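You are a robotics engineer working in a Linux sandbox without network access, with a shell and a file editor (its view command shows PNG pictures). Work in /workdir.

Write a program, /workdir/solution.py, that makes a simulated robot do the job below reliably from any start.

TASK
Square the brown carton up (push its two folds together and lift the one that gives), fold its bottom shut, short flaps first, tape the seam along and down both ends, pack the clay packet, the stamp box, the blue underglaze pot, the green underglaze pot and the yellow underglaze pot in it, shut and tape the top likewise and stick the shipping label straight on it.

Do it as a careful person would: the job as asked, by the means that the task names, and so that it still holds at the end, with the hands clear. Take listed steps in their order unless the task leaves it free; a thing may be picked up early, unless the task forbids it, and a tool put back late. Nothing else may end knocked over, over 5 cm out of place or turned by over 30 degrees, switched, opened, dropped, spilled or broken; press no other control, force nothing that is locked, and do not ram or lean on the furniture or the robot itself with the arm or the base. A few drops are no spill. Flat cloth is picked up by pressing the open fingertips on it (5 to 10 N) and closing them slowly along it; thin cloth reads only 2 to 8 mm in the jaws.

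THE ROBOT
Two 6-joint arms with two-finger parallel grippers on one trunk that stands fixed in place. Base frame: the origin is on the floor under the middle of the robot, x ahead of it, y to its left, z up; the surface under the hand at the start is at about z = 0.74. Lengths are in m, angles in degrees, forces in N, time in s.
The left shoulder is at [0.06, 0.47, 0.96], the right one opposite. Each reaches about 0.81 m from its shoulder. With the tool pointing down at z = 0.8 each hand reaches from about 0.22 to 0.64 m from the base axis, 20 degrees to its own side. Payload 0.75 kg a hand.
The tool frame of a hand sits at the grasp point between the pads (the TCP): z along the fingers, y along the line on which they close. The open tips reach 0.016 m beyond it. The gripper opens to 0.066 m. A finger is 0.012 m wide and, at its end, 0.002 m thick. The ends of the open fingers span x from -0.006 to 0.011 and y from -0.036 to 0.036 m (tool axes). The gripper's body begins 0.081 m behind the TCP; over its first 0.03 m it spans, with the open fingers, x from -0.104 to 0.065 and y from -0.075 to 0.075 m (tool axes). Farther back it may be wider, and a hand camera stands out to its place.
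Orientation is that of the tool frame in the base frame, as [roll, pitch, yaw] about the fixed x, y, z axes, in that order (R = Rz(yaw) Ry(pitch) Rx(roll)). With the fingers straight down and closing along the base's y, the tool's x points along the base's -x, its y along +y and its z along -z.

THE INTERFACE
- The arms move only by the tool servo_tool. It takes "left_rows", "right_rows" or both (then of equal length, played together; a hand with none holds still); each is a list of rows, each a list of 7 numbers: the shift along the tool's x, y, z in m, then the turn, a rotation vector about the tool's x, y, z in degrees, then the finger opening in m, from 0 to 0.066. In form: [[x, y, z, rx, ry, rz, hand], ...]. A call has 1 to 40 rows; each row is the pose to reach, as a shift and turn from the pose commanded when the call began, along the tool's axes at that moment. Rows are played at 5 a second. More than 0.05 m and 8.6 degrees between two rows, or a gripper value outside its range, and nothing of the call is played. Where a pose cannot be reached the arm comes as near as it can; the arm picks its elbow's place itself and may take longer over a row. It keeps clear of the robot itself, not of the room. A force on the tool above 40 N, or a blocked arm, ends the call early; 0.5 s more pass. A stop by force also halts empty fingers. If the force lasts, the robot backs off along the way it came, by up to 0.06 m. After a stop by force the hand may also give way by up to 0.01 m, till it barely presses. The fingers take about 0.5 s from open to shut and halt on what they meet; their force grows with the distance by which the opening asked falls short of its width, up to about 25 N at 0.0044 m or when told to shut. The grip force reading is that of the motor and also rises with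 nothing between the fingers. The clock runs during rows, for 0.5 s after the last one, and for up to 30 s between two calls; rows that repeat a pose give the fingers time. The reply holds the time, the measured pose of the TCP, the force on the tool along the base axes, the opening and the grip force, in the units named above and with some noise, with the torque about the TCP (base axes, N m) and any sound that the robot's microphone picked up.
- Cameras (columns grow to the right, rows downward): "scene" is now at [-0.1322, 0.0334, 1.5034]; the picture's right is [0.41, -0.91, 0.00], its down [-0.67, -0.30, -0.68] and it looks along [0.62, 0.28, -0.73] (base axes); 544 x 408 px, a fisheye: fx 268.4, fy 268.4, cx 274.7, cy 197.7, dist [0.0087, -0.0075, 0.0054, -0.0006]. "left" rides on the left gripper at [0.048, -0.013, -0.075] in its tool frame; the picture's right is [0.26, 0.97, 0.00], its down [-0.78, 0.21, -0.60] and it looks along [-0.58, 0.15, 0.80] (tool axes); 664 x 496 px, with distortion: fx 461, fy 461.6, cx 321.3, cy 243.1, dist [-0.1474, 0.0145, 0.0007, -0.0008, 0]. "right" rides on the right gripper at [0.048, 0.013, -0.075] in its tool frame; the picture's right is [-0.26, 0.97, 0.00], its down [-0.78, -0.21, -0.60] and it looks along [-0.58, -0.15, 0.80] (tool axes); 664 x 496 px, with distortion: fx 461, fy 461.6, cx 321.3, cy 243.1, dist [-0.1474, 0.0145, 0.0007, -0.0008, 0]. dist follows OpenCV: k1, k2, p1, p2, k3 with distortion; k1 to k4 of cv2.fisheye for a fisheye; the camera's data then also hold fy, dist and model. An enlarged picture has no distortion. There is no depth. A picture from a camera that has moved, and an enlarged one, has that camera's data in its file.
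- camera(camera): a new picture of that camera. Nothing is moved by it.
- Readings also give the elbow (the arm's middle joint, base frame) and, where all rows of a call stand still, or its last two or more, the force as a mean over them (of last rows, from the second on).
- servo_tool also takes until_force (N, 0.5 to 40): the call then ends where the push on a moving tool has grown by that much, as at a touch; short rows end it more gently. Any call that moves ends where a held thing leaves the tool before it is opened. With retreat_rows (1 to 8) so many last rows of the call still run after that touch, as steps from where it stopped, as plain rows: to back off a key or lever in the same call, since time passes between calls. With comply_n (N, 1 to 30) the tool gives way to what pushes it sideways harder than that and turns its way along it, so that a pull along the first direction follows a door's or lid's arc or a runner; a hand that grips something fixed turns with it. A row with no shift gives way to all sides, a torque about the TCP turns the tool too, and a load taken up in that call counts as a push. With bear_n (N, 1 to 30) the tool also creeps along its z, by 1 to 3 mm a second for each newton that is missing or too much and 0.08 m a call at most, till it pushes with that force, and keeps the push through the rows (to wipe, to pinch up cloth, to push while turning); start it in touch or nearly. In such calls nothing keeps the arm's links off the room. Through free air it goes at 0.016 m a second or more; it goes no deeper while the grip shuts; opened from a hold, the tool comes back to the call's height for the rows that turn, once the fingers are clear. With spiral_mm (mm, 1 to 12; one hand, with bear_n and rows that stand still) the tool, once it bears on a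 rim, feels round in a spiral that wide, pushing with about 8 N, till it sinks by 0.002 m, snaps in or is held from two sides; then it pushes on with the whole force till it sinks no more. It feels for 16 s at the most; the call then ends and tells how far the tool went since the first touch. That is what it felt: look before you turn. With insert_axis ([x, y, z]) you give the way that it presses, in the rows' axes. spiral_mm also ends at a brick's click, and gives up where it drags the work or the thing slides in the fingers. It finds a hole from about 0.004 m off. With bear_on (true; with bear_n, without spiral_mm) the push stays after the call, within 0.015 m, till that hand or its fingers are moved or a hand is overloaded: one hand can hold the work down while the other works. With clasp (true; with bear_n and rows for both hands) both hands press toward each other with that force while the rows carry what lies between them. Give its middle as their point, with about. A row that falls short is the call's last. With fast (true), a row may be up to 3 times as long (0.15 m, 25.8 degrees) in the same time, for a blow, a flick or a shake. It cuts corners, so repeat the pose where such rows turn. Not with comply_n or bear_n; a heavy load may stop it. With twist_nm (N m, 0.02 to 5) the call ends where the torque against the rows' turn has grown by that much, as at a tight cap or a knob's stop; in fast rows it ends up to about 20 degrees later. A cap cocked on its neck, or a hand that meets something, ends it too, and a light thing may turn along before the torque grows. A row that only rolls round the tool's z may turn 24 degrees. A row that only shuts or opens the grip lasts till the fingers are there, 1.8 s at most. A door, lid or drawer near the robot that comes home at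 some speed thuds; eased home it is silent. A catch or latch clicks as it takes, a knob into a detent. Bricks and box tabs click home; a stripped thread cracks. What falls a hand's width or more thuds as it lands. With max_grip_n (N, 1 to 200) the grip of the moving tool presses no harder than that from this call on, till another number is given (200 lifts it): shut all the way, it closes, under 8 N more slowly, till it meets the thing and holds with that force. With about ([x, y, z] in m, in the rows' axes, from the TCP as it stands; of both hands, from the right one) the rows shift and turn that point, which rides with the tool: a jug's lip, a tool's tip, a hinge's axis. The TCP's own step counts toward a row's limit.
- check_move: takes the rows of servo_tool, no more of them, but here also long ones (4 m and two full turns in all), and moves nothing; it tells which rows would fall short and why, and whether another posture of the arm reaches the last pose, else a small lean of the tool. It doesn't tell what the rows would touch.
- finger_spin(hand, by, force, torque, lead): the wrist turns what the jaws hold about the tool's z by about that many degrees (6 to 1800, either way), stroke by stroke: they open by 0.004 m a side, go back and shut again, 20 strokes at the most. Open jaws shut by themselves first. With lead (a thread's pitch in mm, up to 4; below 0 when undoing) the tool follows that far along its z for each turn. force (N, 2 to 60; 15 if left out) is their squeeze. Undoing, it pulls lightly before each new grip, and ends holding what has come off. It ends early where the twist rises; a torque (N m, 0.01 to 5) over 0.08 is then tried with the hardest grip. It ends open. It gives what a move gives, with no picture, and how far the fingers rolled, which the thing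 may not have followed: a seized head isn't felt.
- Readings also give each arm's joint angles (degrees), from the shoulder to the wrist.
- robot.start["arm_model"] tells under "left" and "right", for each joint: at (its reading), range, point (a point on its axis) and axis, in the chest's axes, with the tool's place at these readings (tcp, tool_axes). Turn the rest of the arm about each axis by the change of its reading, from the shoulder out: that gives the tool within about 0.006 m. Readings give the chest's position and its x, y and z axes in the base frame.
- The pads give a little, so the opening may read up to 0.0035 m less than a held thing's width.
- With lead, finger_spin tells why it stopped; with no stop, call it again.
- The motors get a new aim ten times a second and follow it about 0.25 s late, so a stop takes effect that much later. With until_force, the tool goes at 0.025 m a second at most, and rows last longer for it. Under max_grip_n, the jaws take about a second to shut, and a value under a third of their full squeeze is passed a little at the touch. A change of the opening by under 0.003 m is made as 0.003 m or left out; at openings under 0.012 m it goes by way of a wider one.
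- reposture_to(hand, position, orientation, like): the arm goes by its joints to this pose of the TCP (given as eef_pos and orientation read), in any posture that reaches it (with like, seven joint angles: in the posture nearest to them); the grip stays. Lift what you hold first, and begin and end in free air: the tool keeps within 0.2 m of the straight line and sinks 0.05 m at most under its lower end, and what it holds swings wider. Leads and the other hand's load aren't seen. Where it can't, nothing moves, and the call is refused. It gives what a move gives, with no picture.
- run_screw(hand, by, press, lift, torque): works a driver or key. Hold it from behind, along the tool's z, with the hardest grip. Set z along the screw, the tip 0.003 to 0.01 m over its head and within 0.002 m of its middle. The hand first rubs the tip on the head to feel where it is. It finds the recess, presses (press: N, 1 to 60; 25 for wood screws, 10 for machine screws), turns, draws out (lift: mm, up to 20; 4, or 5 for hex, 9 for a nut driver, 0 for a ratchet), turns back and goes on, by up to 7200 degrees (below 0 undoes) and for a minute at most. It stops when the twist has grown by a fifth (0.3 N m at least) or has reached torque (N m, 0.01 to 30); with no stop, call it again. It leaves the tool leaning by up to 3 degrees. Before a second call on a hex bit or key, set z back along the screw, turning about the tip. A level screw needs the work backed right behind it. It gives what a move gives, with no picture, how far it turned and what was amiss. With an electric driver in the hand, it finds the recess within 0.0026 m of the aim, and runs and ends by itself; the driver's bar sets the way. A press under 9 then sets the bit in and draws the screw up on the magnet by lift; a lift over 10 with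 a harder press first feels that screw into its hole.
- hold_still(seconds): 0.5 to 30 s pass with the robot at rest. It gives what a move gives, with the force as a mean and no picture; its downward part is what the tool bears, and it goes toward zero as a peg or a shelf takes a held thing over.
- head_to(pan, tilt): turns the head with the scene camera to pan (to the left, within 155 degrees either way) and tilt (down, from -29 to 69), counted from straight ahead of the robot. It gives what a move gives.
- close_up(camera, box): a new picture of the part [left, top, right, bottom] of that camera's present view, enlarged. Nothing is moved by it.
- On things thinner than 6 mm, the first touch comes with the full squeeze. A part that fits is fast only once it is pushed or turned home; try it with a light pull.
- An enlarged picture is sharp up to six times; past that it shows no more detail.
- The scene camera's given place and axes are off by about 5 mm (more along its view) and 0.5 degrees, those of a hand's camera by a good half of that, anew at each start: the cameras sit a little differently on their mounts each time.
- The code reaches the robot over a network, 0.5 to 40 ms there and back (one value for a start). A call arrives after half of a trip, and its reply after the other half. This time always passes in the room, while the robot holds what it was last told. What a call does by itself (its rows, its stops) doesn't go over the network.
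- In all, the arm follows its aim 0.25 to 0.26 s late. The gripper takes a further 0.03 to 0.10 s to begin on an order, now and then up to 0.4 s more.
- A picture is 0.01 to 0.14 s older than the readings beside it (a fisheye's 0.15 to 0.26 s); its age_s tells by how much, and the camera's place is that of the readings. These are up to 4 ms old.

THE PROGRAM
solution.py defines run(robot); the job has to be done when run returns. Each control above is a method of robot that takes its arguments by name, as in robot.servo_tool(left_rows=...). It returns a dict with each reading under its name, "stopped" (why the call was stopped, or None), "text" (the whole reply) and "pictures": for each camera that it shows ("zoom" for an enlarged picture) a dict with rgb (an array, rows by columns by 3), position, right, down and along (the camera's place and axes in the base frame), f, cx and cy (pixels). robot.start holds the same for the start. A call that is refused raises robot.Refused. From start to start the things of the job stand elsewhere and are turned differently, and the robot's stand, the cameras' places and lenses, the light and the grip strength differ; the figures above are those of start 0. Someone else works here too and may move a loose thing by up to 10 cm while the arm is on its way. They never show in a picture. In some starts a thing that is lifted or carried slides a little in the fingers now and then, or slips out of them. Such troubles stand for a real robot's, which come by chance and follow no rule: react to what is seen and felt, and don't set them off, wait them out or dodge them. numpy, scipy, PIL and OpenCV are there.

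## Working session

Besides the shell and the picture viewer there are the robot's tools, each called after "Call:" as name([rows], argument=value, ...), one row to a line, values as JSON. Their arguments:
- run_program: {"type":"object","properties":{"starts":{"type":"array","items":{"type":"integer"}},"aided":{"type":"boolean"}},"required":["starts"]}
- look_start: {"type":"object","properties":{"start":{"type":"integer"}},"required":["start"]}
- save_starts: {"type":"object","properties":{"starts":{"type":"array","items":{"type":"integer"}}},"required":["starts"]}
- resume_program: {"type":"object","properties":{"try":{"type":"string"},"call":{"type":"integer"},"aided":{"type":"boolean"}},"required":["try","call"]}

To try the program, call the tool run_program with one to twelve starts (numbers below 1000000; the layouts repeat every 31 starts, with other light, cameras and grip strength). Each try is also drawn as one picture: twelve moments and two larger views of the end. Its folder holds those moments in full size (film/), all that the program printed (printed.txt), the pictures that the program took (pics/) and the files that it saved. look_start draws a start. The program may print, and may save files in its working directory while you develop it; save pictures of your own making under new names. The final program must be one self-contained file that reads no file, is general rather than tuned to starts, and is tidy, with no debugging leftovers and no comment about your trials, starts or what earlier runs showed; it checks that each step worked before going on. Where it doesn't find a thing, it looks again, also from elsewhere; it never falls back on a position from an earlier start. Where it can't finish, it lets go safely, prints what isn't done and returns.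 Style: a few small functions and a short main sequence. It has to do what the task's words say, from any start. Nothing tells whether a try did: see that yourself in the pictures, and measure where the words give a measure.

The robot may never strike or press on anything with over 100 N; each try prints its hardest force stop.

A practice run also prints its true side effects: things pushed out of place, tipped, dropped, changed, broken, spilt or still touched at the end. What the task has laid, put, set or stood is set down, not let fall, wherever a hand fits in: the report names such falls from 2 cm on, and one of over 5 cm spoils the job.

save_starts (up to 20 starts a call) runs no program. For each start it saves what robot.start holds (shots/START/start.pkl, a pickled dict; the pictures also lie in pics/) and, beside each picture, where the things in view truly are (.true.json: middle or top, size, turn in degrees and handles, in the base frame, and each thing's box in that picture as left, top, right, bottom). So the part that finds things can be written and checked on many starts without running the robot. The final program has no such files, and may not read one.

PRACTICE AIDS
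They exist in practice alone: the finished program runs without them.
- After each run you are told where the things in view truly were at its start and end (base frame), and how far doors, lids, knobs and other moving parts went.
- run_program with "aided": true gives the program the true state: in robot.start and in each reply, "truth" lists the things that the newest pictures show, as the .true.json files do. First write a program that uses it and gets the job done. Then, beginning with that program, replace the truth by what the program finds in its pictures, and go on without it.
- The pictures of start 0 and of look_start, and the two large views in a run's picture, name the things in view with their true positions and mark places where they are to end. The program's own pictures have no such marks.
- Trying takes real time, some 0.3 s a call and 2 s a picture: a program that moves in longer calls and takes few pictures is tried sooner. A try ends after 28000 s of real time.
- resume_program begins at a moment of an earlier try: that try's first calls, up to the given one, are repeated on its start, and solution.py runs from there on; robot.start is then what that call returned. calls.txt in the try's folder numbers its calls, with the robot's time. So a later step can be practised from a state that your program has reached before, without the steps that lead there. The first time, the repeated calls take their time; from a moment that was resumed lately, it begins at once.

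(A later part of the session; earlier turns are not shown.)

```bash
cd /workdir && cat dev/p2_flat.py dev/p2_moves.py dev/p3_flaps.py
```

```text
# ---------------------------------------------------------------- the lying carton

def together(steps):
    return {arm: [step[arm] for step in steps] for arm in steps[0]}


def on_flat(flat, spot):
    return level(flat.p + rot(Z, flat.yaw) @ spot, FLAT.points[0, 2])


def slide_flat(bot, flat, goal, spots):
    """Press the fingertips on {arm: spot of the carton} and slide it to goal."""
    shift, turn = goal.p - flat.p, goal.yaw - flat.yaw

    def way(arm, share, force, rise):
        at, midway = (on_flat(Place(flat.p + (shift + np.clip(shift / 2, -0.008, 0.008)) * k, flat.yaw + turn * k), spots[arm]) for k in (share, 0.5))
        R = rot(Z, turn * (share - 0.5)) @ frame(-Z, x=level(arm.shoulder - midway))
        return arm.touch(at + Z * rise, R, 0.04 / len(spots), -Z * force)

    def ways(share, force, rise=0.0):
        return {arm: way(arm, share, force, rise) for arm in spots}

    bot.swing(ways(0, 0, 0.14))
    bot.fly(ways(0, 0, 0.025))
    bot.move(together([ways(share, 8) for share in np.linspace(0, 1, 9)]), 0.07)
    bot.fly(together([ways(1, 0), ways(1, 0, 0.14)]))


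def pressing_spots(bench, goal):
    """A spot at each end of the flat carton; where that is too far, its middle for the right hand."""
    def effort(arm, spot):
        points = [on_flat(at, spot) for at in (bench.flat, goal)]
        return max(norm((p - arm.shoulder)[:2]) + (p[0] < bench.near + 0.02) for p in points)

    spots = {arm: min((vec(-x * arm.sign, y, 0) for x, y in product((0.14, 0.1), (-0.08, 0, 0.08))), key=partial(effort, arm))
             for arm in bench.bot.arms}
    return spots if max(effort(*choice) for choice in spots.items()) < 0.67 else {bench.bot.right: ZERO}


def bring_flat_in(bot, bench):
    """Slide the flat carton to where both hands reach its folds, clear of the feeder and the tape gun."""
    x = max(bench.near + 0.035, np.clip(bench.label.p[0] - 0.225, 0.33, max(0.38, bench.near + 0.07)))
    hub, handle = (bench.gun.p + rot(Z, bench.gun.yaw) @ part for part in (HUB, HANDLE))
    goal = Place(vec(x, max(-0.13, hub[1] + 0.34, handle[1] + 0.29), TABLE), -90)
    for _ in range(5):
        bot.rest(*bot.arms)
        flat = bench.see_flat()
        log(bot.n, 'flat', mm(flat.p - goal.p), round(flat.yaw))
        if abs(flat.p - goal.p)[0] < 0.01 and abs(flat.p - goal.p)[1] < 0.025 and abs(flat.yaw - goal.yaw) < 7:
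            return
        slide_flat(bot, flat, goal, pressing_spots(bench, goal))
    raise Failure('the flat carton cannot be slid into place')


class Folds:
    """The poses of both hands on the lying carton: the left one stops the left fold, the right one takes the right fold round."""

    def __init__(self, bot, tube):
        self.left, self.right, self.u = bot.left, bot.right, heading(tube.yaw)
        self.stop, self.foot = tube.p - self.u * 0.113 + Z * 0.002, tube.p + self.u * LENGTH / 2 + Z * BOARD

    def wall(self, angle, radius=WIDTH):
        return (self.u * cos(angle) + Z * sin(angle)) * radius

    def side_by_side(self, angle, push):
        R = frame(sloped(-self.u, 54), x=-Z)
        return at_tip(self.foot + self.wall(angle) + R @ X * 0.006, R, 0.05, push)

    def astride(self, angle, push):
        """The fold in the jaws, which open as it does."""
        slope, opening = np.interp(angle, (84, 100, 135), (42, 56, 68)), np.interp(angle, (42, 60, 88, 100), (0.022, 0.034, 0.054, OPEN))
        R, steep = frame(sloped(-self.u, slope), x=np.cross(self.u, Z)), max(angle, slope)
        depth = opening * cos(slope) / sin(steep) - BOARD / np.tan(np.radians(steep / 2))
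        tip = self.foot + self.wall(angle) - self.wall(steep, depth) + self.wall(steep - 90, BOARD)
        return at_tip(tip, R, opening, push, across=-opening / 2 * np.sign(R[2, 1]))

    def ways(self, hold, angle, force=0, down=0, out=0, up=0):
        along = unit(self.u * LENGTH + self.wall(angle))
        R = frame(sloped(self.u, np.interp(angle, (11, 43, 85), (65, 58, 43))), x=np.cross(self.u, Z))
        ways = {self.left: at_tip(self.stop, R, 0, self.u * force - Z * min(3, max(down, force / 6))), self.right: hold(angle, -along * force - Z * down)}
        return {arm: way._replace(p=way.p - self.u * out * arm.sign + Z * up) for arm, way in ways.items()}

    def felt(self, direction):
        """Take over from the hands where the flat carton's folds are in that direction."""
        missed = [direction * ((arm.p - way.p) @ direction) for arm, way in self.ways(self.side_by_side, 2).items()]
        self.stop, self.foot = self.stop + missed[0], self.foot + missed[1]


def lift_fold(bot, folds):
    """Push the folds together, with the fingertips on the table, and lift the right one."""
    ways = partial(folds.ways, folds.side_by_side)
    bot.swing(ways(2, out=0.03, up=0.12))
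    bot.fly(ways(2, out=0.025, up=0.025), 0.1)
    bot.move(ways(2, 0, 3, out=0.025, up=-0.002), 0.04)
    folds.felt(Z)
    bot.move(ways(2, 7, 2), 0.04)
    folds.felt(folds.u)
    bot.move(ways(2, 18, 2), 0.04)
    bot.move(together([ways(*pose) for pose in ((7, 18), (13, 16), (25, 11), (45, 7), (62, 5), (82, 4))]), 0.05)
    bot.call('hold_still', seconds=2)
    bot.fly(together([ways(60, out=0.04, up=0.01), ways(60, out=0.07, up=0.13)]), 0.1)


def overfold(bot, folds, start, seconds):
    """Take the lifted fold and press the carton over as far as it goes, so that it springs back to square."""
    left, right = bot.arms
    ways = partial(folds.ways, folds.astride)

    def wide(pose):
        return {left: pose[left], right: pose[right]._replace(grip=OPEN)}

    bot.swing(wide(ways(start, out=0.04, up=0.13)))
    bot.fly(wide(ways(start, out=0.035, up=0.02)), 0.1)
    bot.move(together([{left: ways(start, out=0.015)[left], right: wide(ways(start))[right]}] + [ways(start, force) for force in (0, 1, 2, 3)]), 0.04)
    bot.move(together([ways(angle, 4, np.interp(angle, (84, 96), (0, 7))) for angle in (*np.linspace(start, 60, 4), 70, 80, 88, 96)]), 0.05)
    bot.angles()
    bot.move({left: ways(96, out=0.05)[left], right: folds.astride(99, -folds.u * 2 - Z * 9)}, 0.08)
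    bot.move({left: ways(96, out=0.15, up=0.1)[left], right: [folds.astride(angle, -folds.u * 2 - Z * down) for angle, down in ((101, 8), (110, 5), (122, 3), (135, 3))]}, 0.08)
    bot.move({right: Way(push=-Z * 14)})
    bot.call('hold_still', seconds=seconds)
    bot.move({right: [folds.astride(angle, -Z * down) for angle, down in ((133, 3), (120, 2), (108, 2), (98, 1))]
              + [wide(ways(98, out=0.02 + gap, up=gap))[right] for gap in (0.015, 0.08)]}, 0.07)


def open_carton(bot, bench):
    """Lift the fold, and fold the carton over till it stays square by itself."""
    for _ in range(6):
        if not bench.tube or bench.tube.angle < 18:
            bring_flat_in(bot, bench)
            bench.tube = Tube(bench.flat.p - heading(bench.flat.yaw) * (WIDTH / 2 + 0.01), bench.flat.yaw, 33)
            lift_fold(bot, Folds(bot, bench.tube))
            bench.see_tube(vec(0.003, 0.008, 2, 1.5))
        else:
            overfold(bot, Folds(bot, bench.tube), bench.tube.angle, 5)
            bench.tube = bench.tube._replace(p=bench.tube.p + heading(bench.tube.yaw) * 0.01, angle=91)
            if bench.see_tube(vec(0.005, 0.008, 2, 3)).angle > 82:
                return
    raise Failure('the carton does not open')


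def stand_up(bot, bench):
    """Pinch the upper bottom flap, draw the carton nearer and tip it over its far end, so that it stands bottom up."""
    right, tube, depth = bot.right, bench.tube, WIDTH + 0.005
    ahead, across = heading(tube.yaw + 90), heading(tube.yaw)

    def way(edge, tilt, slope, grip=0, out=ZERO):
        hinge = edge - sloped(ahead, tilt) * 0.187 + sloped(ahead, tilt - 90) * depth
        return Way(hinge - sloped(ahead, slope) * 0.05 + out, frame(sloped(ahead, slope), x=across), grip)

    start = tube.p + ahead * 0.131 + across * WIDTH * cos(tube.angle)
    end = start - ahead * (start[0] + depth / 2 - bench.station(0).top[0] - 0.01)
    before = way(start, 0, 25, OPEN, -sloped(ahead, 25) * 0.06 - Z * 0.035)
    bot.swing({right: before._replace(p=before.p + Z * 0.1)})
    bot.fly({right: before}, 0.1)
    bot.move({right: [way(start, 0, 25, grip, -Z * down) for grip, down in ((OPEN, 0.018), (0.04, 0.01), (0.02, 0), (0, 0), (0, 0), (0, 0), (0, 0))]}, 0.05)
    clear_of_plate = start - ahead * max(0, start[0] - PLATE[0, 0] - 0.26)
    bot.move({right: [way(start, 15, 40), way(clear_of_plate, 28, 52), way(end, 30, 53)]})
    bot.angles()
    bot.move({right: [way(end, tilt, slope, 0, -Z * down) for tilt, slope, down in
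                      ((37, 55, 0.007), (45, 57, 0.009), (60, 59, 0.009), (75, 60, 0.006), (90, 60, 0))]})
    bot.move({right: [Way(grip=0.04), Way()]})
    bot.fly({right: right.touch(right.goal.p - right.goal.R @ Z * 0.07, right.goal.R)})
    bench.box = box_at(level(end + ahead * depth / 2, BOTTOM_UP), tube.yaw + 180)


# ---------------------------------------------------------------- moving the upright carton

# The clasp: its turn from the seam, and how far the fingertips are from the carton's middle and below its top.
SLANT, CLASP_REACH, CLASP_DEPTH = 34.7, 0.107, 0.066


def along_short_flaps(bot, box, angle, radius, opening, lift=0):
    """Each hand along a short flap that leans outward by angle, the flap between its jaws."""
    ways = {}
    for arm in bot.arms:
        along = Z * cos(angle) + np.cross(Z, box.s) * arm.sign * sin(angle)
        R = frame(-along, x=-box.s)
        ways[arm] = arm.touch(box.top - Z * 0.004 + box.t * arm.sign * LENGTH / 2 + along * radius + R @ Z * TIP, R, opening, Z * lift)
    return ways


def only(arms, ways):
    return {arm: ways[arm] for arm in arms}


def pinch_short_flaps(bot, arms, box, angle):
    bot.swing(only(arms, along_short_flaps(bot, box, angle, 0.14, OPEN)))
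    bot.fly(only(arms, along_short_flaps(bot, box, angle, 0.055, OPEN)), 0.1)
    bot.move({arm: [Way(grip=grip) for grip in (0.045, 0.03, 0.02, 0.012, 0, 0, 0)] for arm in arms})


def bend_short_flaps(bot, box, start, end):
    bot.move(together([along_short_flaps(bot, box, angle, 0.055, 0) for angle in np.linspace(start, end, 6)]), 0.06)


def carry(bot, box, goal, angle, lift=0.5):
    """Move the carton, and shear it, by its pinched short flaps."""
    turns = [wrap(azimuth(b) - azimuth(a)) for a, b in zip(box[1:3], goal[1:3])]
    path = [Box(box.top + (goal.top - box.top) * k + Z * 0.003, rot(Z, turns[0] * k) @ box.t, rot(Z, turns[1] * k) @ box.s) for k in np.linspace(0, 1, 7)]
    bot.move(together([along_short_flaps(bot, at, angle, 0.055, 0, lift) for at in path] + [along_short_flaps(bot, goal, angle, 0.055, 0)]), 0.06)


def let_go_of_short_flaps(bot, arms, box, angle):
    bot.move(only(arms, together([along_short_flaps(bot, box, angle, radius, opening)
                                  for radius, opening in ((0.055, 0.02), (0.055, 0.04), (0.055, 0.06), (0.14, 0.06))])), 0.1)


def skew(box):
    """By how much the short walls are turned from square."""
    return wrap(azimuth(box.s) - azimuth(box.t) + 90)


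def near_to(box, goal, slack=1):
    return max(norm(box.top - goal.top) / 0.02, abs(wrap(azimuth(box.t) - azimuth(goal.t))) / 4, abs(skew(box)) / 6.5) < slack


def bring_to(bot, bench, goal, long, short=0):
    """Stand the open carton at goal."""
    for _ in range(4):
        if near_to(bench.see_box(long, short), goal):
            return
        pinch_short_flaps(bot, bot.arms, bench.box, -short)
        carry(bot, bench.box, goal, -short, 0.5 if bench.goods else 2)
        let_go_of_short_flaps(bot, bot.arms, goal, -short)
        bench.box = goal
    raise Failure('the carton cannot be moved into place')


def clasp(bot, centre, direction, roll, force=0, gap=0.0, tilt=6):
    """The open jaws astride two opposite corners; at roll 0 the cameras are up, at -180 down."""
    ways = {}
    for arm in bot.arms:
        out = heading(direction) * arm.sign
        R = rot(np.cross(out, Z), tilt) @ rot(heading(direction), roll) @ frame(-out, x=Z)
        ways[arm] = at_tip(centre + out * (CLASP_REACH + gap), R, OPEN, -out * force, across=-0.006)
    return ways


def take_by_corners(bot, bench, force):
    for _ in range(3):
        box = bench.see_box(bench.box.flaps[::2], 90)
        centre, direction = box.top - Z * CLASP_DEPTH, azimuth(box.t) - SLANT
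        bot.swing(clasp(bot, centre + Z * 0.08, direction, 12, 0, 0.075))
        bot.fly(clasp(bot, centre, direction, 12, 0, 0.055))
        bot.move(together([clasp(bot, centre, direction, 12, 0, 0.012), clasp(bot, centre, direction, 12, force)]), 0.04)
        log('   clasp', round(norm(bot.left.tip() - bot.right.tip()) - 2 * CLASP_REACH, 3), *bot.arms); bot.angles()
        if norm(bot.left.tip() - bot.right.tip()) < 2 * CLASP_REACH + 0.018:
            return centre, direction
        unclasp(bot, centre, direction, 12)
    raise Failure('the carton cannot be clasped')


def unclasp(bot, centre, direction, roll):
    bot.fly(together([clasp(bot, centre + Z * up, direction, roll, 0, gap, tilt) for up, gap, tilt in ((0, 0, 6), (0.01, 0.055, 6), (0.12, 0.075, 30))]), 0.1)


def slide_to(bot, bench, goal):
    """Put the half-shut carton back by its corners if it has strayed from goal."""
    for _ in range(3):
        if near_to(bench.box, goal, 2):
            return
        start, first = take_by_corners(bot, bench, 3)
        end, last = goal.top - Z * CLASP_DEPTH, azimuth(goal.t) - SLANT
        bot.move(together([clasp(bot, start + (end - start) * k, first + (last - first) * k, 12, 3) for k in np.linspace(0, 1, 5)]), 0.05)
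        unclasp(bot, end, last, 12)
        bench.box = goal._replace(flaps=bench.box.flaps)
        bench.see_box(bench.box.flaps[::2], 92)
    raise Failure('the carton cannot be slid into place')


def turn_over(bot, bench):
    """Clasp the carton by two corners, lift it, roll it over and set it on its bottom."""
    centre, direction = take_by_corners(bot, bench, 8)
    air = vec(max(0.38, bench.near + 0.06), -0.04, 0.99)
    end = level(air, TABLE + CLASP_DEPTH + 0.008)
    bot.move(together([clasp(bot, *pose, 15) for pose in ((centre, direction, 12), (centre + Z * 0.04, direction, 12), (air, 100, 12), (air, 100, -78), (air, 100, -168), (end + Z * 0.03, 100, -168))]))
    log('   turned', *bot.arms); bot.angles()
    bot.move(clasp(bot, end, 100, -168, 15), 0.04)
    log('   set', *bot.arms); bot.angles()
    unclasp(bot, end, 100, -168)
    bench.box = box_at(level(air, TOP_UP), 70)


# ---------------------------------------------------------------- the flaps

# The angles at which the far and the near flap stand while the carton is packed.
LAID_OUT = (-62, -13)


def hook(arm, hinge, way, angle, radius, R, opening, force, gap):
    """The jaws astride a flap that is bent toward way by angle, the hind fingertip gap behind its middle."""
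    behind = Z * sin(angle) - way * cos(angle)
    ahead = R[:, 1] * np.sign(R[:, 1] @ way)
    tip = hinge + (Z * cos(angle) + way * sin(angle)) * radius + behind * gap
    return arm.touch(tip + ahead * opening / 2, R, opening, -behind * force)


def on_short_flaps(bot, box, angle, radius, slope, opening, force=0, gap=0.004):
    hinge = box.top - Z * 0.004 + box.s * 0.008
    return {arm: hook(arm, hinge + box.t * arm.sign * LENGTH / 2, -box.t * arm.sign, angle, radius,
                      rot(box.t, -6) @ frame(sloped(-box.t * arm.sign, slope), x=-box.s), opening, force, gap)
            for arm in bot.arms}


def astride_long_flap(arm, box, angle, radius, roll, opening, gap=0.0, force=0):
    """The left hand on the far flap or the right one on the near flap, which is bent outward by angle."""
    R = rot(np.cross(Z, box.s), roll * arm.sign) @ frame(sloped(-box.t * arm.sign, 73 - 7 * arm.sign), x=box.t * arm.sign)
    return hook(arm, box.top + box.s * arm.sign * WIDTH / 2 + box.t * 0.05, box.s * arm.sign, angle, radius, R, opening, force, gap)


def outside_long_flap(arm, box, angle, radius, force=0):
    """The left hand's shut fingers on the far flap; the right hand faces the near one, its fingers side by side."""
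    along, behind = (Z * cos(a) - box.s * arm.sign * sin(a) for a in (angle, angle - 90))
    if arm.sign > 0:
        R, opening = rot(np.cross(Z, box.s), np.interp(angle, (-10, 40), (25, 0))) @ frame(sloped(-box.t, 63), x=box.t), 0
    else:
        R, opening = frame(sloped(box.s, np.interp(angle, (-70, -15), (76, 56))), x=-Z), 0.06
    return arm.touch(box.top + box.t * 0.005 + box.s * arm.sign * WIDTH / 2 + along * radius + behind * 0.006, R, opening, -behind * force)


def bear(bot, ways, forces):
    """Go to ways(forces), adding to each hand's force for as long as its soft arm lags. The forces that it took."""
    for _ in range(4):
        goals = ways(*forces)
        bot.move(goals, 0.05)
        lags = np.array([(goals[arm].p - arm.p) @ unit(goals[arm].push) if arm in goals else 0 for arm in bot.arms])
        bot.snap(); bot.st(bot.bench.box, ii(forces) + ' ' + mm(lags))
        forces = np.clip(forces + np.clip(lags * 200, -3, 3), 1, 15)
        if lags.max() < 0.009:
            break
    return forces


def spread_long_flaps(bot, box):
    """Pinch both long flaps and bend them a little outward, so that the short ones pass between them."""
    def ways(*poses):
        return {arm: [astride_long_flap(arm, box, *pose) for pose in poses] for arm in bot.arms}

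    bot.swing({arm: astride_long_flap(arm, box, 0, 0.125, 0, 0.06, 0.03) for arm in bot.arms})
    bot.fly(ways((0, 0.042, 0, 0.06, 0.03)), 0.1)
    bot.move(ways(*[(0, 0.042, 0, opening, opening / 2) for opening in (0.04, 0.025, 0.012, 0, 0, 0)],
                  *[(angle, 0.042, angle, 0) for angle in (12, 24, 36, 36, 36)]), 0.06)
    bot.fly(ways((18, 0.042, 18, 0), (16, 0.042, 16, 0.03, 0.015), (16, 0.042, 16, 0.06, 0.03), (12, 0.125, 12, 0.06, 0.03)), 0.1)


def lay_far_flap_out(bot, box):
    """The right hand holds the carton by the root of the near flap, while the left one presses the far flap flat."""
    left, right = bot.arms
    far, near = (partial(astride_long_flap, arm, box) for arm in bot.arms)
    start, lean = -box.flaps[::2]

    def pressing(angle, force, _=0):
        backing = near(lean, 0.016, lean, 0)._replace(push=-box.s * force * cos(angle) - Z * 5)
        return {left: far(angle, 0.053, 0, 0.048, 0, force), right: backing}

    bot.swing({left: far(0, 0.125, 0, 0.06, 0.015), right: near(lean, 0.125, lean, 0.05, 0.025)})
    bot.fly({left: far(start, 0.053, 0, 0.06, 0.018), right: near(lean, 0.016, lean, 0.05, 0.025)}, 0.1)
    bot.move({left: far(start, 0.053, 0, 0.048, 0.004), right: [near(lean, 0.016, lean, opening, opening / 2) for opening in (0.03, 0.015, 0, 0, 0)]}, 0.06)
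    forces = vec(7, 0)
    for angle in (36, 54, 72, 88, 104):
        forces = bear(bot, partial(pressing, angle), forces)
    bot.call('hold_still', seconds=5)
    bot.move({left: [far(80, 0.054, 0, 0.05, 0.006, 3), far(52, 0.056, 0, 0.05, 0.018)], right: Way(push=ZERO)}, 0.1)
    bot.move({right: [near(lean, 0.016, lean, opening, opening / 2) for opening in (0.02, 0.05, 0.05)]})
    bot.fly({left: far(30, 0.125, 0, 0.05, 0.018), right: near(lean, 0.125, lean, 0.05, 0.025)}, 0.1)


def fold_short_flaps(bot, box):
    """Fold both short flaps far into the carton and hold them till they spring back no farther than level."""
    bot.swing(on_short_flaps(bot, box, 0, 0.125, 75, 0.06, gap=0.032))
    bot.fly(on_short_flaps(bot, box, 0, 0.052, 75, 0.06, gap=0.032))
    bot.move(together([on_short_flaps(bot, box, *pose) for pose in
                       ((0, 0.054, 72, 0.046, 0, 0.018), (0, 0.054, 70, 0.046, 1), (30, 0.054, 64, 0.046, 2), (55, 0.054, 60, 0.046, 2),
                        (75, 0.052, 60, 0.044, 2), (92, 0.046, 64, 0.02, 3), (120, 0.04, 76, 0.014, 3), (145, 0.038, 86, 0.014, 4), (170, 0.038, 94, 0.014, 6))]), 0.06)
    bot.call('hold_still', seconds=8)
    bot.angles(); bot.zoom(box.top, .25)
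    bot.move(together([on_short_flaps(bot, box, angle, radius, slope, 0.014, 0, 0.012) for angle, radius, slope in
                       ((140, 0.038, 86), (105, 0.035, 76), (40, 0.06, 72), (10, 0.125, 72))]))


def fold_long_flaps(bot, box):
    """Get under both long flaps from outside. The left hand backs the carton at the far flap's hinge while the near flap is shut."""
    left, right = bot.arms
    far, near = (partial(outside_long_flap, arm, box) for arm in bot.arms)
    under_far, under_near = np.minimum(box.flaps[::2], 0) - 25
    back = partial(far, -10, 0.02 if box.flaps[0] < 15 else -0.008)
    outside = {left: far(min(under_far, -60), 0.104), right: near(min(under_near, -60), 0.104)}
    bot.swing({arm: way._replace(p=level(way.p, box.top[2] + 0.125)) for arm, way in outside.items()})
    bot.fly(outside, 0.1)
    bot.move({left: [far(under_far, 0.06), far(-15, 0.056, 1), back(1)], right: [near(under_near, 0.06), near(-15, 0.057, 1)]}, 0.06)
    forces = vec(7, 6)
    for angle in (12, 38):
        forces = bear(bot, lambda backing, force: {left: back(backing), right: near(angle, 0.057, force)}, forces)
    bot.move({left: [back(forces[0] * 0.6), back(0), far(-15, 0.056)], right: [near(62, 0.053, 5), near(92, 0.046, 11)]}, 0.05)
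    forces = vec(6, 0)
    for angle in (10, 35, 60):
        forces = bear(bot, lambda force, _: {left: far(angle, 0.057, force)}, forces)
    bot.move({left: far(92, 0.052, 9)}, 0.05)
    bot.snap(); bot.st(box)
    bot.call('hold_still', seconds=6)
    bot.move({left: [far(75, 0.05), far(35, 0.055), far(0, 0.12)]})


def hold_long_flaps(bot, box):
    """The left hand comes down astride the seam and holds both flaps shut."""
    left = bot.left
    R = frame(sloped(-box.t, 56), x=box.t)
    ways = [hook(left, box.top + box.s * WIDTH / 2 + box.t * 0.08, -box.s, angle, radius, R, 0.048, force, gap)
            for angle, radius, force, gap in ((20, 0.11, 0, 0.01), (40, 0.056, 0, 0.01), (65, 0.052, 1, 0.004), (90, 0.051, 5, 0.004), (90, 0.051, 11, 0.004))]
    bot.fly({left: ways[0]})
    bot.fly({left: ways[1]}, 0.08)
    bot.move({left: ways[2:]}, 0.05)


def flare(bot, bench):
    """Take the open carton to where the left hand reaches into it, and bend its flaps out of the way."""
    goal = bench.packing_place()
    bring_to(bot, bench, goal, 0)
    spread_long_flaps(bot, bench.box)
    box = bench.see_box(-13, 0)
    for _ in range(3):
        lay_far_flap_out(bot, box)
        box = bench.see_box(LAID_OUT, 0)
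        if box.flaps[0] < -48:
            break
    else:
        raise Failure('the far flap does not stay open')
    pinch_short_flaps(bot, bot.arms, box, 0)
    carry(bot, box, goal, 0)
    bend_short_flaps(bot, goal, 0, 85)
    bot.call('hold_still', seconds=5)
    bend_short_flaps(bot, goal, 85, 50)
    let_go_of_short_flaps(bot, [bot.left], goal, 50)
    bench.box = goal


def bring_back(bot, bench):
    """Raise the short flaps again and take the full carton to the station."""
    box, goal = bench.see_box(LAID_OUT, -50), bench.station(TOP_UP)
    pinch_short_flaps(bot, bot.arms, box, 50)
    bend_short_flaps(bot, box, 50, 0)
    carry(bot, box, goal, 0, 2)
    let_go_of_short_flaps(bot, bot.arms, goal, 0)
    bench.box = goal
    bring_to(bot, bench, goal, LAID_OUT, -12)


def shut_short_flaps(bot, bench):
    for _ in range(3):
        fold_short_flaps(bot, bench.box)
        if min(bench.see_box(bench.box.flaps[::2], 92).flaps[1::2]) > 78:
            return
    raise Failure('the short flaps do not stay down')


def shut_long_flaps(bot, bench):
    """Fold the long flaps, which the left hand goes on holding."""
    right = bot.right
    for _ in range(4):
        if min(bench.box.flaps[::2]) > 70:
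            hold_long_flaps(bot, bench.box)
        else:
            fold_long_flaps(bot, bench.box)
            box = bench.see_box((55, 90), 90, free=())
            if box.flaps[0] > 25 and box.flaps[2] > 72 and (right.tip() - box.top) @ box.s > -0.055 and right.tip()[2] < box.top[2] + 0.025:
                hold_long_flaps(bot, box)
            bot.fly({right: [Way(push=ZERO), Way(right.goal.p + Z * 0.02), Way(right.goal.p - box.s * 0.12 + Z * 0.1)]})
        if bot.left.goal.push[2] < -5 and min(bench.see_box(90, 90, free=[right]).flaps[::2]) > 76:
            return
        bench.see_box(np.minimum(bench.box.flaps[::2], 50), 92)
    raise Failure('the long flaps do not shut')
```

```bash
cd /workdir && cat dev/p4_tape.py dev/p6_label.py dev/mockx.py dev/k.sh dev/f.sh dev/s.py dev/l.sh tmp/ed.py
```

```text
# ---------------------------------------------------------------- the tape gun

NOSE, GUN_MIDDLE = vec(0.195, 0, -0.029), vec(0.058, 0.01, 0)
PIVOT = 36
# By how much the roller gives way for each newton, as the handle twists in the jaws.
GIVE = 0.0023
ROLLER_RADIUS = 0.012
GUN_GRIP = Way(vec(0, 0, -0.002), frame(sloped(X, 90 - PIVOT), x=X))


def with_gun(point, place, axes, grip=0, push=None, held=GUN_GRIP):
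    """The waypoint that brings that point of the gun to place."""
    return Way(place + axes @ (held.p - point), axes @ held.R, grip, push)


def on_its_nose(grip_point, yaw, tilt, grip=0, push=None):
    """The gun tipped up from where it lies. Up to PIVOT it turns between the fingers of the upright hand."""
    way = with_gun(NOSE, grip_point + rot(Z, yaw) @ NOSE, rot(Z, yaw) @ rot(Y, tilt), grip, push)
    return way._replace(R=rot(Z, yaw) @ rot(Y, max(tilt, PIVOT)) @ GUN_GRIP.R)


def tipping_place(arm, gun):
    """Where, drawn back and turned as little as can be, the wrist can tip the gun up."""
    for change, back in sorted(product(range(-20, 21), np.arange(0, 0.17, 0.02)), key=lambda pair: abs(pair[0]) + 150 * pair[1]):
        place = Place(gun.p - heading(gun.yaw) * back, gun.yaw + change)
        ways = [on_its_nose(gun.p, place.yaw, 0), on_its_nose(*place[:2], 0), on_its_nose(*place[:2], PIVOT), raised(place)]
        joints = [arm.solve(*way[:2]) for way in ways]
        if all(q is not None and q[2] > 32 and q[4] > 0 and abs(q[5]) < 170 and abs(q[5] - joints[0][5]) < 90 for q in joints):
            return place
    raise Failure('the tape gun is out of reach')


def raised(place):
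    way = on_its_nose(*place[:2], 50)
    return way._replace(p=way.p + Z * 0.08 - heading(place.yaw) * 0.03, push=ZERO)


def gun_aloft(box):
    return with_gun(GUN_GRIP.p, vec(0.4, -0.4, 1.14), rot(Z, azimuth(box.t) + 90) @ rot(Y, 55))


def try_gun(bot, gun, place):
    """Take the handle lightly, tip the gun up on its nose, grip it hard and lift it."""
    right, way = bot.right, on_its_nose(gun.p, place.yaw, 0, 0.056)
    bot.swing({right: right.touch(way.p + Z * 0.12, way.R, 0.056)})
    bot.fly({right: way._replace(p=way.p + Z * 0.055)})
    if not (bot.move({right: way}, 0.05, until_force=20) and bot.move({right: [Way(grip=0)] * 7}, max_grip_n=12) and 0.018 < right.width < 0.031):
        return False
    bot.move({right: [on_its_nose(*place[:2], tilt, 0, Z * 2.5) for tilt in (1, 12, 24, PIVOT)]}, 0.06)
    bot.move({right: [Way()] * 4}, max_grip_n=200)
    right.hold(4.5, *(GUN_GRIP.R.T @ (point - GUN_GRIP.p) for point in (GUN_MIDDLE, ROLLER)))
    with suppress(Dropped):
        bot.fly({right: raised(place)}, 0.1)
    return right.width > 0.015


def take_gun(bot, bench):
    """Where the gun lay, and where it was tipped up."""
    right, home = bot.right, None
    for _ in range(5):
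        gun = bench.see_gun()
        place = tipping_place(right, gun)
        log('   gun', mm(gun.p), round(gun.yaw), mm(place.p - gun.p), round(place.yaw - gun.yaw))
        if try_gun(bot, gun, place):
            bot.swing({right: gun_aloft(bench.box)})
            return (gun, place) if home is None else (home, tipping_place(right, home))
        if right.weight and home is None:
            home = gun
        let_go(bot, right, 0.056, TABLE + 0.16)
        bot.rest(right)
    raise Failure('the tape gun cannot be picked up')


def put_gun_back(bot, gun, place, box):
    right = bot.right
    bot.fly({right: gun_aloft(box)})
    bot.swing({right: raised(place)})
    bot.move({right: on_its_nose(*place[:2], PIVOT, 0, -Z * 2)}, 0.06)
    right.hold(0, ZERO, ZERO)
    bot.move({right: [on_its_nose(*place[:2], tilt, 0, -Z * 2) for tilt in (PIVOT, PIVOT, PIVOT, 24, 12, 0, 0)]
              + [on_its_nose(gun.p, place.yaw, 0, 0, ZERO)]}, 0.06, max_grip_n=12)
    bot.move({right: [Way(grip=0.05)] * 3}, max_grip_n=200)
    bot.fly({right: right.touch(right.goal.p + Z * 0.12, right.goal.R)})


class Roller:
    """Steers the gun's roller in the carton's axes: along the seam, across it and up."""

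    def __init__(self, bot, box):
        self.bot, self.arm, self.top = bot, bot.right, box.top
        self.axes = np.column_stack([box.t, box.s, Z])
        self.held, self.miss, self.aim, self.strayed = GUN_GRIP, ZERO, ZERO, 0

    def way(self, along, up, pitch, ahead=0, down=0):
        """The handle is raised by pitch from the way that the gun rolls. Where the arm's reach needs it, the gun leans or is less pitched."""
        t, s, _ = self.axes.T
        self.aim, push = self.top + self.axes @ (along, 0, up), t * ahead - Z * down
        for ease in np.linspace(0, 1, 60):
            angle = np.interp(ease, (0.2, 1), (pitch, 80))
            axes = frame(-s, x=-t * cos(angle) - Z * sin(angle)) @ rot(Y, np.interp(pitch, (30, 60, 110), (8, 3, 0)) + min(6, 30 * ease))
            soft = axes @ unit(np.cross(Z, ROLLER))
            way = with_gun(ROLLER, self.aim - self.miss + soft * (soft @ push) * GIVE, axes, 0, push, self.held)
            if norm(way.p - way.R @ Z * HAND - self.arm.shoulder) < 0.592:
                break
        return way

    def go(self, *poses, speed=0.045):
        """What is heard on the way: tape that comes off the roll rips, and snaps where it parts."""
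        self.bot.heard = []
        for pose in poses:
            if not self.bot.move({self.arm: [self.way(*pose)]}, speed):
                raise Failure('the tape gun is stuck')
            rep(self.bot, Box(self.top, *self.axes.T[:2]), mm(pose[:2]) + ' ' + ii(pose[2:]))
        return self.bot.heard

    def hangs(self, held):
        self.held, self.arm.lever = held, held.R.T @ (ROLLER - held.p)

    def see_hanging(self):
        """Measure how the gun really hangs from the hand."""
        arm, held = self.arm, self.held
        axes = arm.R @ held.R.T
        origin = arm.p - axes @ held.p
        origin, axes = self.bot.find('tape gun', lambda picture: find_held_gun(picture, origin, axes, held.p), origin + axes @ X * 0.11, 0.135)
        self.hangs(Way(axes.T @ (arm.p - origin), axes.T @ arm.R))
        log(self.bot.n, 'seen', mm((origin + axes @ ROLLER - self.top) @ self.axes), 'held', mm(self.held.p - GUN_GRIP.p), ii(rotvec(GUN_GRIP.R @ self.held.R.T)))

    def see_roller(self, share=0.0, sag=0.0):
        """How far the roller is beside the seam. That is made up for as a turn of the gun between the fingers, and so is that share of its lag."""
        seen = find_roller(self.bot.zoom(self.aim, 0.11), self.aim - Z * sag, *self.axes.T[:2])
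        along, across, _ = (seen.p - self.aim) @ self.axes if seen else ZERO
        self.miss = self.miss + self.axes @ X * along * share
        self.hangs(self.held._replace(R=rot(Y, -0.7 * np.degrees(across / ROLLER[0])) @ self.held.R))
        log(self.bot.n, 'seen', mm((seen.p - self.top) @ self.axes) if seen else '0 no', 'miss', mm(self.miss @ self.axes))
        return abs(across)

    def follow(self, along, pitch, share=0.0):
        """Roll on along the top, make up for the height felt, and get back on the seam."""
        arm, sounds = self.arm, []
        for _ in range(3):
            sounds += self.go((along, ROLLER_RADIUS, pitch, 1, 9))
            self.miss = self.miss - Z * 0.7 * (arm.p - arm.goal.p + (arm.R - arm.goal.R) @ arm.lever)[2]
            across, share = self.see_roller(share), 0
            self.strayed = max(self.strayed, across * (along > -0.08))
            if across < 0.011:
                break
        return sounds


def roll_up_far_end(roller):
    for _ in range(2):
        roller.bot.fly({roller.arm: roller.way(-0.11, 0.05, 110)}, 0.1)
        roller.see_hanging()
    roller.bot.fly({roller.arm: roller.way(-0.11, 0.05, 110)}, 0.05)
    roller.go((-0.155, 0.04, 115), (-0.15, -0.042, 134), speed=0.1)
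    roller.go((-0.126, -0.042, 134), (-0.125, -0.032, 134, 9))
    return roller.go((-0.125, 0.008, 130, 8))


def roll_along_seam(roller, left):
    """The left hand lets go of the flaps once the tape holds them, and then presses the carton to the table."""
    bot, top, (t, s, _) = roller.bot, roller.top, roller.axes.T
    slant, spot = frame(sloped(rot(Z, -54) @ -t, 48), x=-Z), top - t * 0.03 + s * 0.03
    sounds = roller.go((-0.125, 0.014, 124, 1), (-0.12, 0.036, 116), (-0.094, 0.028, 108))
    roller.see_roller(sag=0.008)
    sounds = sounds + roller.follow(-0.094, 103) + roller.follow(-0.055, 94) + roller.follow(-0.015, 84)
    bot.fly({left: [Way(push=ZERO), Way(left.goal.p + Z * 0.03 + t * 0.02), Way(left.goal.p + Z * 0.05 + t * 0.06 + s * 0.12),
                    left.touch(top + s * 0.16 + Z * 0.05, slant, 0)]})
    sounds += roller.follow(0.025, 74) + roller.follow(0.06, 67, 0.6) + roller.follow(0.085, 63, 0.8)
    sounds += roller.go((0.103, ROLLER_RADIUS, 61, 1, 8), (0.108, 0.014, 60, 0, 1), (0.118, 0.024, 50), (0.124, 0.022, 30))
    bot.fly({left: left.touch(spot + Z * 0.04, slant)})
    bot.move({left: [left.touch(spot + Z * 0.003, slant, 0, -Z * 7), Way(push=t * 2.5 - Z * 11)]}, 0.04)
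    return sounds


def roll_down_near_end(roller):
    """What is heard till the roller bears on the wall, and from then on. The blade then parts the tape."""
    before = roller.go((0.137, 0.012, 28), (0.137, -0.007, 24), (0.127, -0.009, 23))
    after = roller.go((0.126, -0.014, 23, -6), (0.126, -0.05, 23, -6))
    roller.go((0.126, -0.047, 45, -6), (0.126, -0.047, 60, -4))
    roller.go((0.17, -0.04, 60), (0.17, 0.07, 75), speed=0.1)
    return before, after


def roll_tape(bot, box):
    """One strip from end to end. True if it was heard to be laid all the way."""
    left, roller = bot.left, Roller(bot, box)
    start = roll_up_far_end(roller)
    top = roll_along_seam(roller, left)
    corner, end = roll_down_near_end(roller)
    drawn = left.goal.p - left.goal.R @ Z * 0.025
    bot.fly({left: [Way(push=ZERO), Way(drawn), Way(grip=0.05), Way(drawn + Z * 0.07 + Y * 0.12)]}, 0.1)
    log('   strip', start, 'snap' in top + corner, end, round(roller.strayed, 3))
    return 'rip' in start and 'rip' in end and 'snap' not in start + top + corner + end and roller.strayed < 0.018


def tape(bot, bench):
    """One stroke of the gun over the flaps that the left hand holds shut. True if it went well."""
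    box = bench.box._replace(top=bench.box.top + Z * BOARD)
    gun, place = take_gun(bot, bench)
    try:
        return roll_tape(bot, box)
    finally:
        if bot.right.width > 0.015:
            put_gun_back(bot, gun, place, box)


def seal(bot, bench):
    """Shut the long flaps and tape them, till a whole strip holds them."""
    for _ in range(4):
        slide_to(bot, bench, bench.station(bench.box.top[2]))
        shut_long_flaps(bot, bench)
        if tape(bot, bench) & (min(bench.see_box(90, 90).flaps[::2]) > 78):
            return
    raise Failure('the tape does not hold')


# ---------------------------------------------------------------- the label

# In the label's axes, whose x points away from the hand: where it is pinched, and its corner as it hangs from the fingertips.
PINCH, HELD_CORNER = vec(-0.043, 0, 0), vec(-0.012, -0.038, 0.007)
# How far beside the seam its middle belongs.
LABEL_OFFSET = 0.028
# The sag of its corner makes the hanging label look turned by up to so many degrees.
SAG_TWIST = 12
# The joint angles near which the left hand lies level.
LEVEL_POSTURE = vec(30, 40, 100, -30, -35, -50)


def at_label(point, yaw, grip=None):
    """The left fingertips at point, on the near end of a label that points along yaw."""
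    return at_tip(point, rot(Z, yaw) @ rot(Y, 31) @ frame(heading(-42), x=heading(48)), grip)


def take_label(bot, label):
    left, point, back = bot.left, level(label.p, LABEL_LEVEL) + rot(Z, label.yaw) @ PINCH, -heading(label.yaw - 42)
    bot.swing({left: at_label(point + back * 0.04 + Z * 0.13, label.yaw, 0.03)}, near=LEVEL_POSTURE)
    bot.fly({left: at_label(point + back * 0.04 + Z * 0.008, label.yaw)}, 0.1)
    bot.move({left: [at_label(point + Z * 0.002, label.yaw)] + [Way(grip=grip) for grip in (0.02, 0.012, 0, 0, 0, 0)]}, 0.04)
    bot.zoom(point, .1); lab(bot)
    bot.move({left: [at_label(point + Z * up - heading(label.yaw) * back, label.yaw) for up, back in ((0.04, 0.01), (0.15, 0.03))]}, 0.05)
    lab(bot)


def aim_label(bot, middle, yaw):
    """Hold the label over middle. The place and the yaw to aim at, so that it really is there; None if the hand is empty."""
    aim = Place(middle, yaw)
    for _ in range(2):
        hover = rot(Z, yaw) @ vec(-0.01, 0, 0.1)
        bot.swing({bot.left: at_label(aim.p + hover, aim.yaw)}, 0.1, LEVEL_POSTURE)
        bot.call('hold_still', seconds=1)
        corner = middle + hover + rot(Z, yaw) @ HELD_CORNER
        seen = find_held_label(bot.zoom(corner, 0.1), corner, yaw)
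        lab(bot); log('   label', seen and (mm((seen.p - corner) @ rot(Z, yaw)), round(seen.yaw - yaw, 1), round(seen.score, 2)))
        if not seen:
            return None
        across, twist = heading(yaw + 90), seen.yaw - yaw
        aim = Place(aim.p - across * (across @ (seen.p - corner)), aim.yaw - twist * (abs(twist) > SAG_TWIST))
    return aim


def lay_label(bot, box, middle, aim):
    """Let the free end touch first, draw the held end back and down, and leave the label under the right hand's fingers."""
    left, right = bot.arms

    def held(along, up, grip=None):
        return at_label(aim.p + box.t * along + Z * up, aim.yaw, grip)

    def dab(along, up=0.0):
        return right.touch(middle + box.t * along + Z * up, frame(sloped(box.t, 70), y=box.s), 0.042, -Z * 7 * (up == 0))

    bot.move({left: [held(0.012, 0.065), held(0.028, 0.045), held(0.04, 0.022), held(0.046, 0.008)]}, 0.03)
    bot.zoom(middle, .13); lab(bot)
    bot.swing({right: dab(-0.02, 0.08)})
    bot.fly({right: dab(-0.02, 0.02)})
    bot.move({right: [dab(-0.02, 0.001), dab(-0.02)]}, 0.04)
    bot.move({left: [held(0.046, 0.012, 0.014)] * 3})
    bot.move({left: held(0.08, 0.014)}, 0.03)
    bot.fly({left: held(0.11, 0.12)})
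    bot.zoom(middle, .13); lab(bot)
    last = -0.02
    for along in (0.002, 0.024, 0.046, -0.044):
        bot.move({right: [dab(last, 0.001), dab(last, 0.018), dab(along, 0.018), dab(along, 0.001), dab(along), dab(along)]}, 0.05)
        last = along
    bot.move({right: [dab(last, 0.001), dab(last, 0.06)]})


def stick_label(bot, bench):
    """Lay the label lengthwise on the far half of the top, as the instruction sheet shows it."""
    for _ in range(4):
        box = bench.see_box(90, 90)
        middle, yaw = box.top + Z * BOARD + box.s * LABEL_OFFSET, azimuth(-box.t)
        take_label(bot, bench.see_label())
        aim = aim_label(bot, middle, yaw)
        if aim:
            lay_label(bot, box, middle, aim)
            return check_label(bot, bench.see_box(90, 90))
    raise Failure('the label cannot be picked up')


def check_label(bot, box):
    guess = Place(box.top + box.s * LABEL_OFFSET, azimuth(-box.t))
    shape = outline(oblong(0.114, 0.076, box.top[2] + BOARD), 10)
    label = bot.find('label on the carton', lambda picture: best_fit(paper(picture), shape, 'white', [guess], 0.04, 25, 0.55), box.top, 0.16)
    lab(bot); log('   stuck', mm((label.p - box.top) @ np.column_stack([box.t, box.s])), round(label.yaw - guess.yaw, 1), round(label.score, 2))
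    if abs(label.yaw - guess.yaw) > 10:
        raise Failure('the label is not straight')
def slide(bot,flat,goal,spots,f=S.__dict__.setdefault("slide0",S.slide_flat)): f(bot,flat,goal,spots); bot.bench.flat=goal
S.slide_flat=slide
def st(s,*a):
    s.bot.rest(*s.bot.arms); s.k=getattr(s,'k',0)+1; s.tube=s.tube._replace(angle=32 if s.k==1 else 89); return s.tube
S.Bench.see_tube=st; S.Bench.tube=S.Bench.box=None
def sb(s,l,h,free=None): s.bot.rest(*(s.bot.arms if free is None else free)); s.box=s.box._replace(flaps=np.array([l,h]*2)); return s.box
S.Bench.see_box=sb
S.rep=lambda *a:None





S.Roller.see_hanging=S.Roller.steer=lambda *a:None
S.Robot.st=lambda *a:None
S.far_view=lambda *a:None
def sb(s,l,h,free=None):
    s.bot.rest(*(s.bot.arms if free is None else free)); f,n=np.broadcast_to(l,2); s.box=s.box._replace(flaps=np.array([f,h,n,h])); return s.box
S.Bench.see_box=sb
S.Bench.see_label=lambda s:s.label
S.lab=lambda *a:None
S.Robot.truth=lambda s:{'shipping label':{'centre':s.bench.box.top+s.bench.box.s*.03}} if s.mem.get('step')=='label' else {}
def tg(bot,*a,f=S.__dict__.setdefault('tg0',S.tape)):
    r=S.Arm.read
    def rd(s,x): r(s,x); s.width=.025
    S.Arm.read=rd
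    try: f(bot,*a); return True
    finally: S.Arm.read=r
S.tape=tg
S.Roller.follow=lambda s,a,p,k=0: s.go((a,.012,p,1,9))
S.find_held_label=lambda p,c,y:S.Place(c,y-6)
S.check_label=lambda bot,box:None
#!/bin/bash
cd /workdir; python3 dev/mock.py $1 2>&1 | sed 's/! wrist right min q5 1[0-9] step [23][0-9] \[[^]]*\]//g; s/  */ /g' | cut -c1-${W:-260} | awk '{ if (NF>2) print; else ok=ok" "$1":"$2 } END {print "ok" ok}'
#!/bin/bash
# f.sh LAST|- [FIRST|-] [RUN:CALL ...] : build the full sequence; LAST '=' runs only the resumed step
cd /workdir; l=$1; f=$2; shift; shift; dev/b.sh full "$@"; printf "\nFIRST='%s'; LAST='%s'\n" "${f/-/}" "${l/-/}" >> solution.py
#!/usr/bin/env python3
# s.py RUN... : one compact line per start
import sys,glob,re
for r in sys.argv[1:]:
  for d in sorted(glob.glob(f'/workdir/runs/{r}*')):
    out=[]; n={}
    for l in open(d+'/log.txt'):
        l=l.strip().replace('np.float64','')
        if l.startswith('##'): out.append('#'+':'.join(l.split()[1:]))
        elif l.startswith('!') and 'heard' not in l:
            m=re.match(r'! (\d+) (\S+) stopped in row (\d+) \((\w)\w+ \w+\): (.{0,26})',l)
            out.append('!'+(f"{m[1]} {'>'.join(m[2].split('>')[-2:])} {m[4]} {m[5]}" if m else l[2:60])+';')
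        elif l.startswith('!') and re.search('thud|crack|tear|clat|bang',l): out.append('!'+re.sub(r' \S+ heard:','',l[2:])[:40]+';')
        elif l.startswith('strip'): out.append('['+re.sub(r"[\[\]' ]+",' ',l[6:]).replace('rip','r').strip()+']')
        elif l.startswith(('stuck','FAIL','off','again')): out.append(re.sub(r" q[-0-9,]*|[(')]",'',l)[:170]+';')
        elif l.startswith('clasp'): out.append('('+l.split()[1]+')')
        elif re.match(r'\d+ box',l): out.append('b')
        elif re.match(r'\d+ tube',l): out.append('t'+l.split()[3].split(',')[1])
        elif re.match(r'\d+ flat',l): out.append('f')
        elif l.startswith('gun ') and 'score' not in l: out.append('g')
    print(d.split('/')[-1],re.sub(r'(?<=\bb) (?=b\b)|(?<=b) (?=b\b)','',' '.join(out)), open(d+'/printed.txt').read()[-200:].strip())
#!/bin/bash
# l.sh RUN [start ...] : logs from the line matching $F on
r=$1; shift; for d in /workdir/runs/$r*; do s=${d##*start}; if [ $# = 0 ] || [[ " $* " == *" $s "* ]]; then echo "== ${d##*/}"; cat $d/log.txt | sed -n "/${F:-.}/,\$p" | grep -v "${V:-^   seen\|^   grip\|^   down}" | sed 's/ [a-z][bt]=-\?0\b//g; s/(the readings.*//; s/; the commanded pose.*//; s/np.float64//g' | if [ -n "$Q" ]; then cat; else sed 's/ q[-0-9,]*//g'; fi | cut -c1-${W:-200} | head -${N:-200}; tail -5 $d/printed.txt; fi; done
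def sub(p,*pairs):
    s=open(p).read()
    for a,b in pairs:
        assert s.count(a)==1,(p,a,s.count(a)); s=s.replace(a,b)
    open(p,'w').write(s)
def cut(p,a,b,new):
    s=open(p).read(); i=s.index(a); j=s.index(b,i) if b else len(s); open(p,'w').write(s[:i]+new+s[j:])
```

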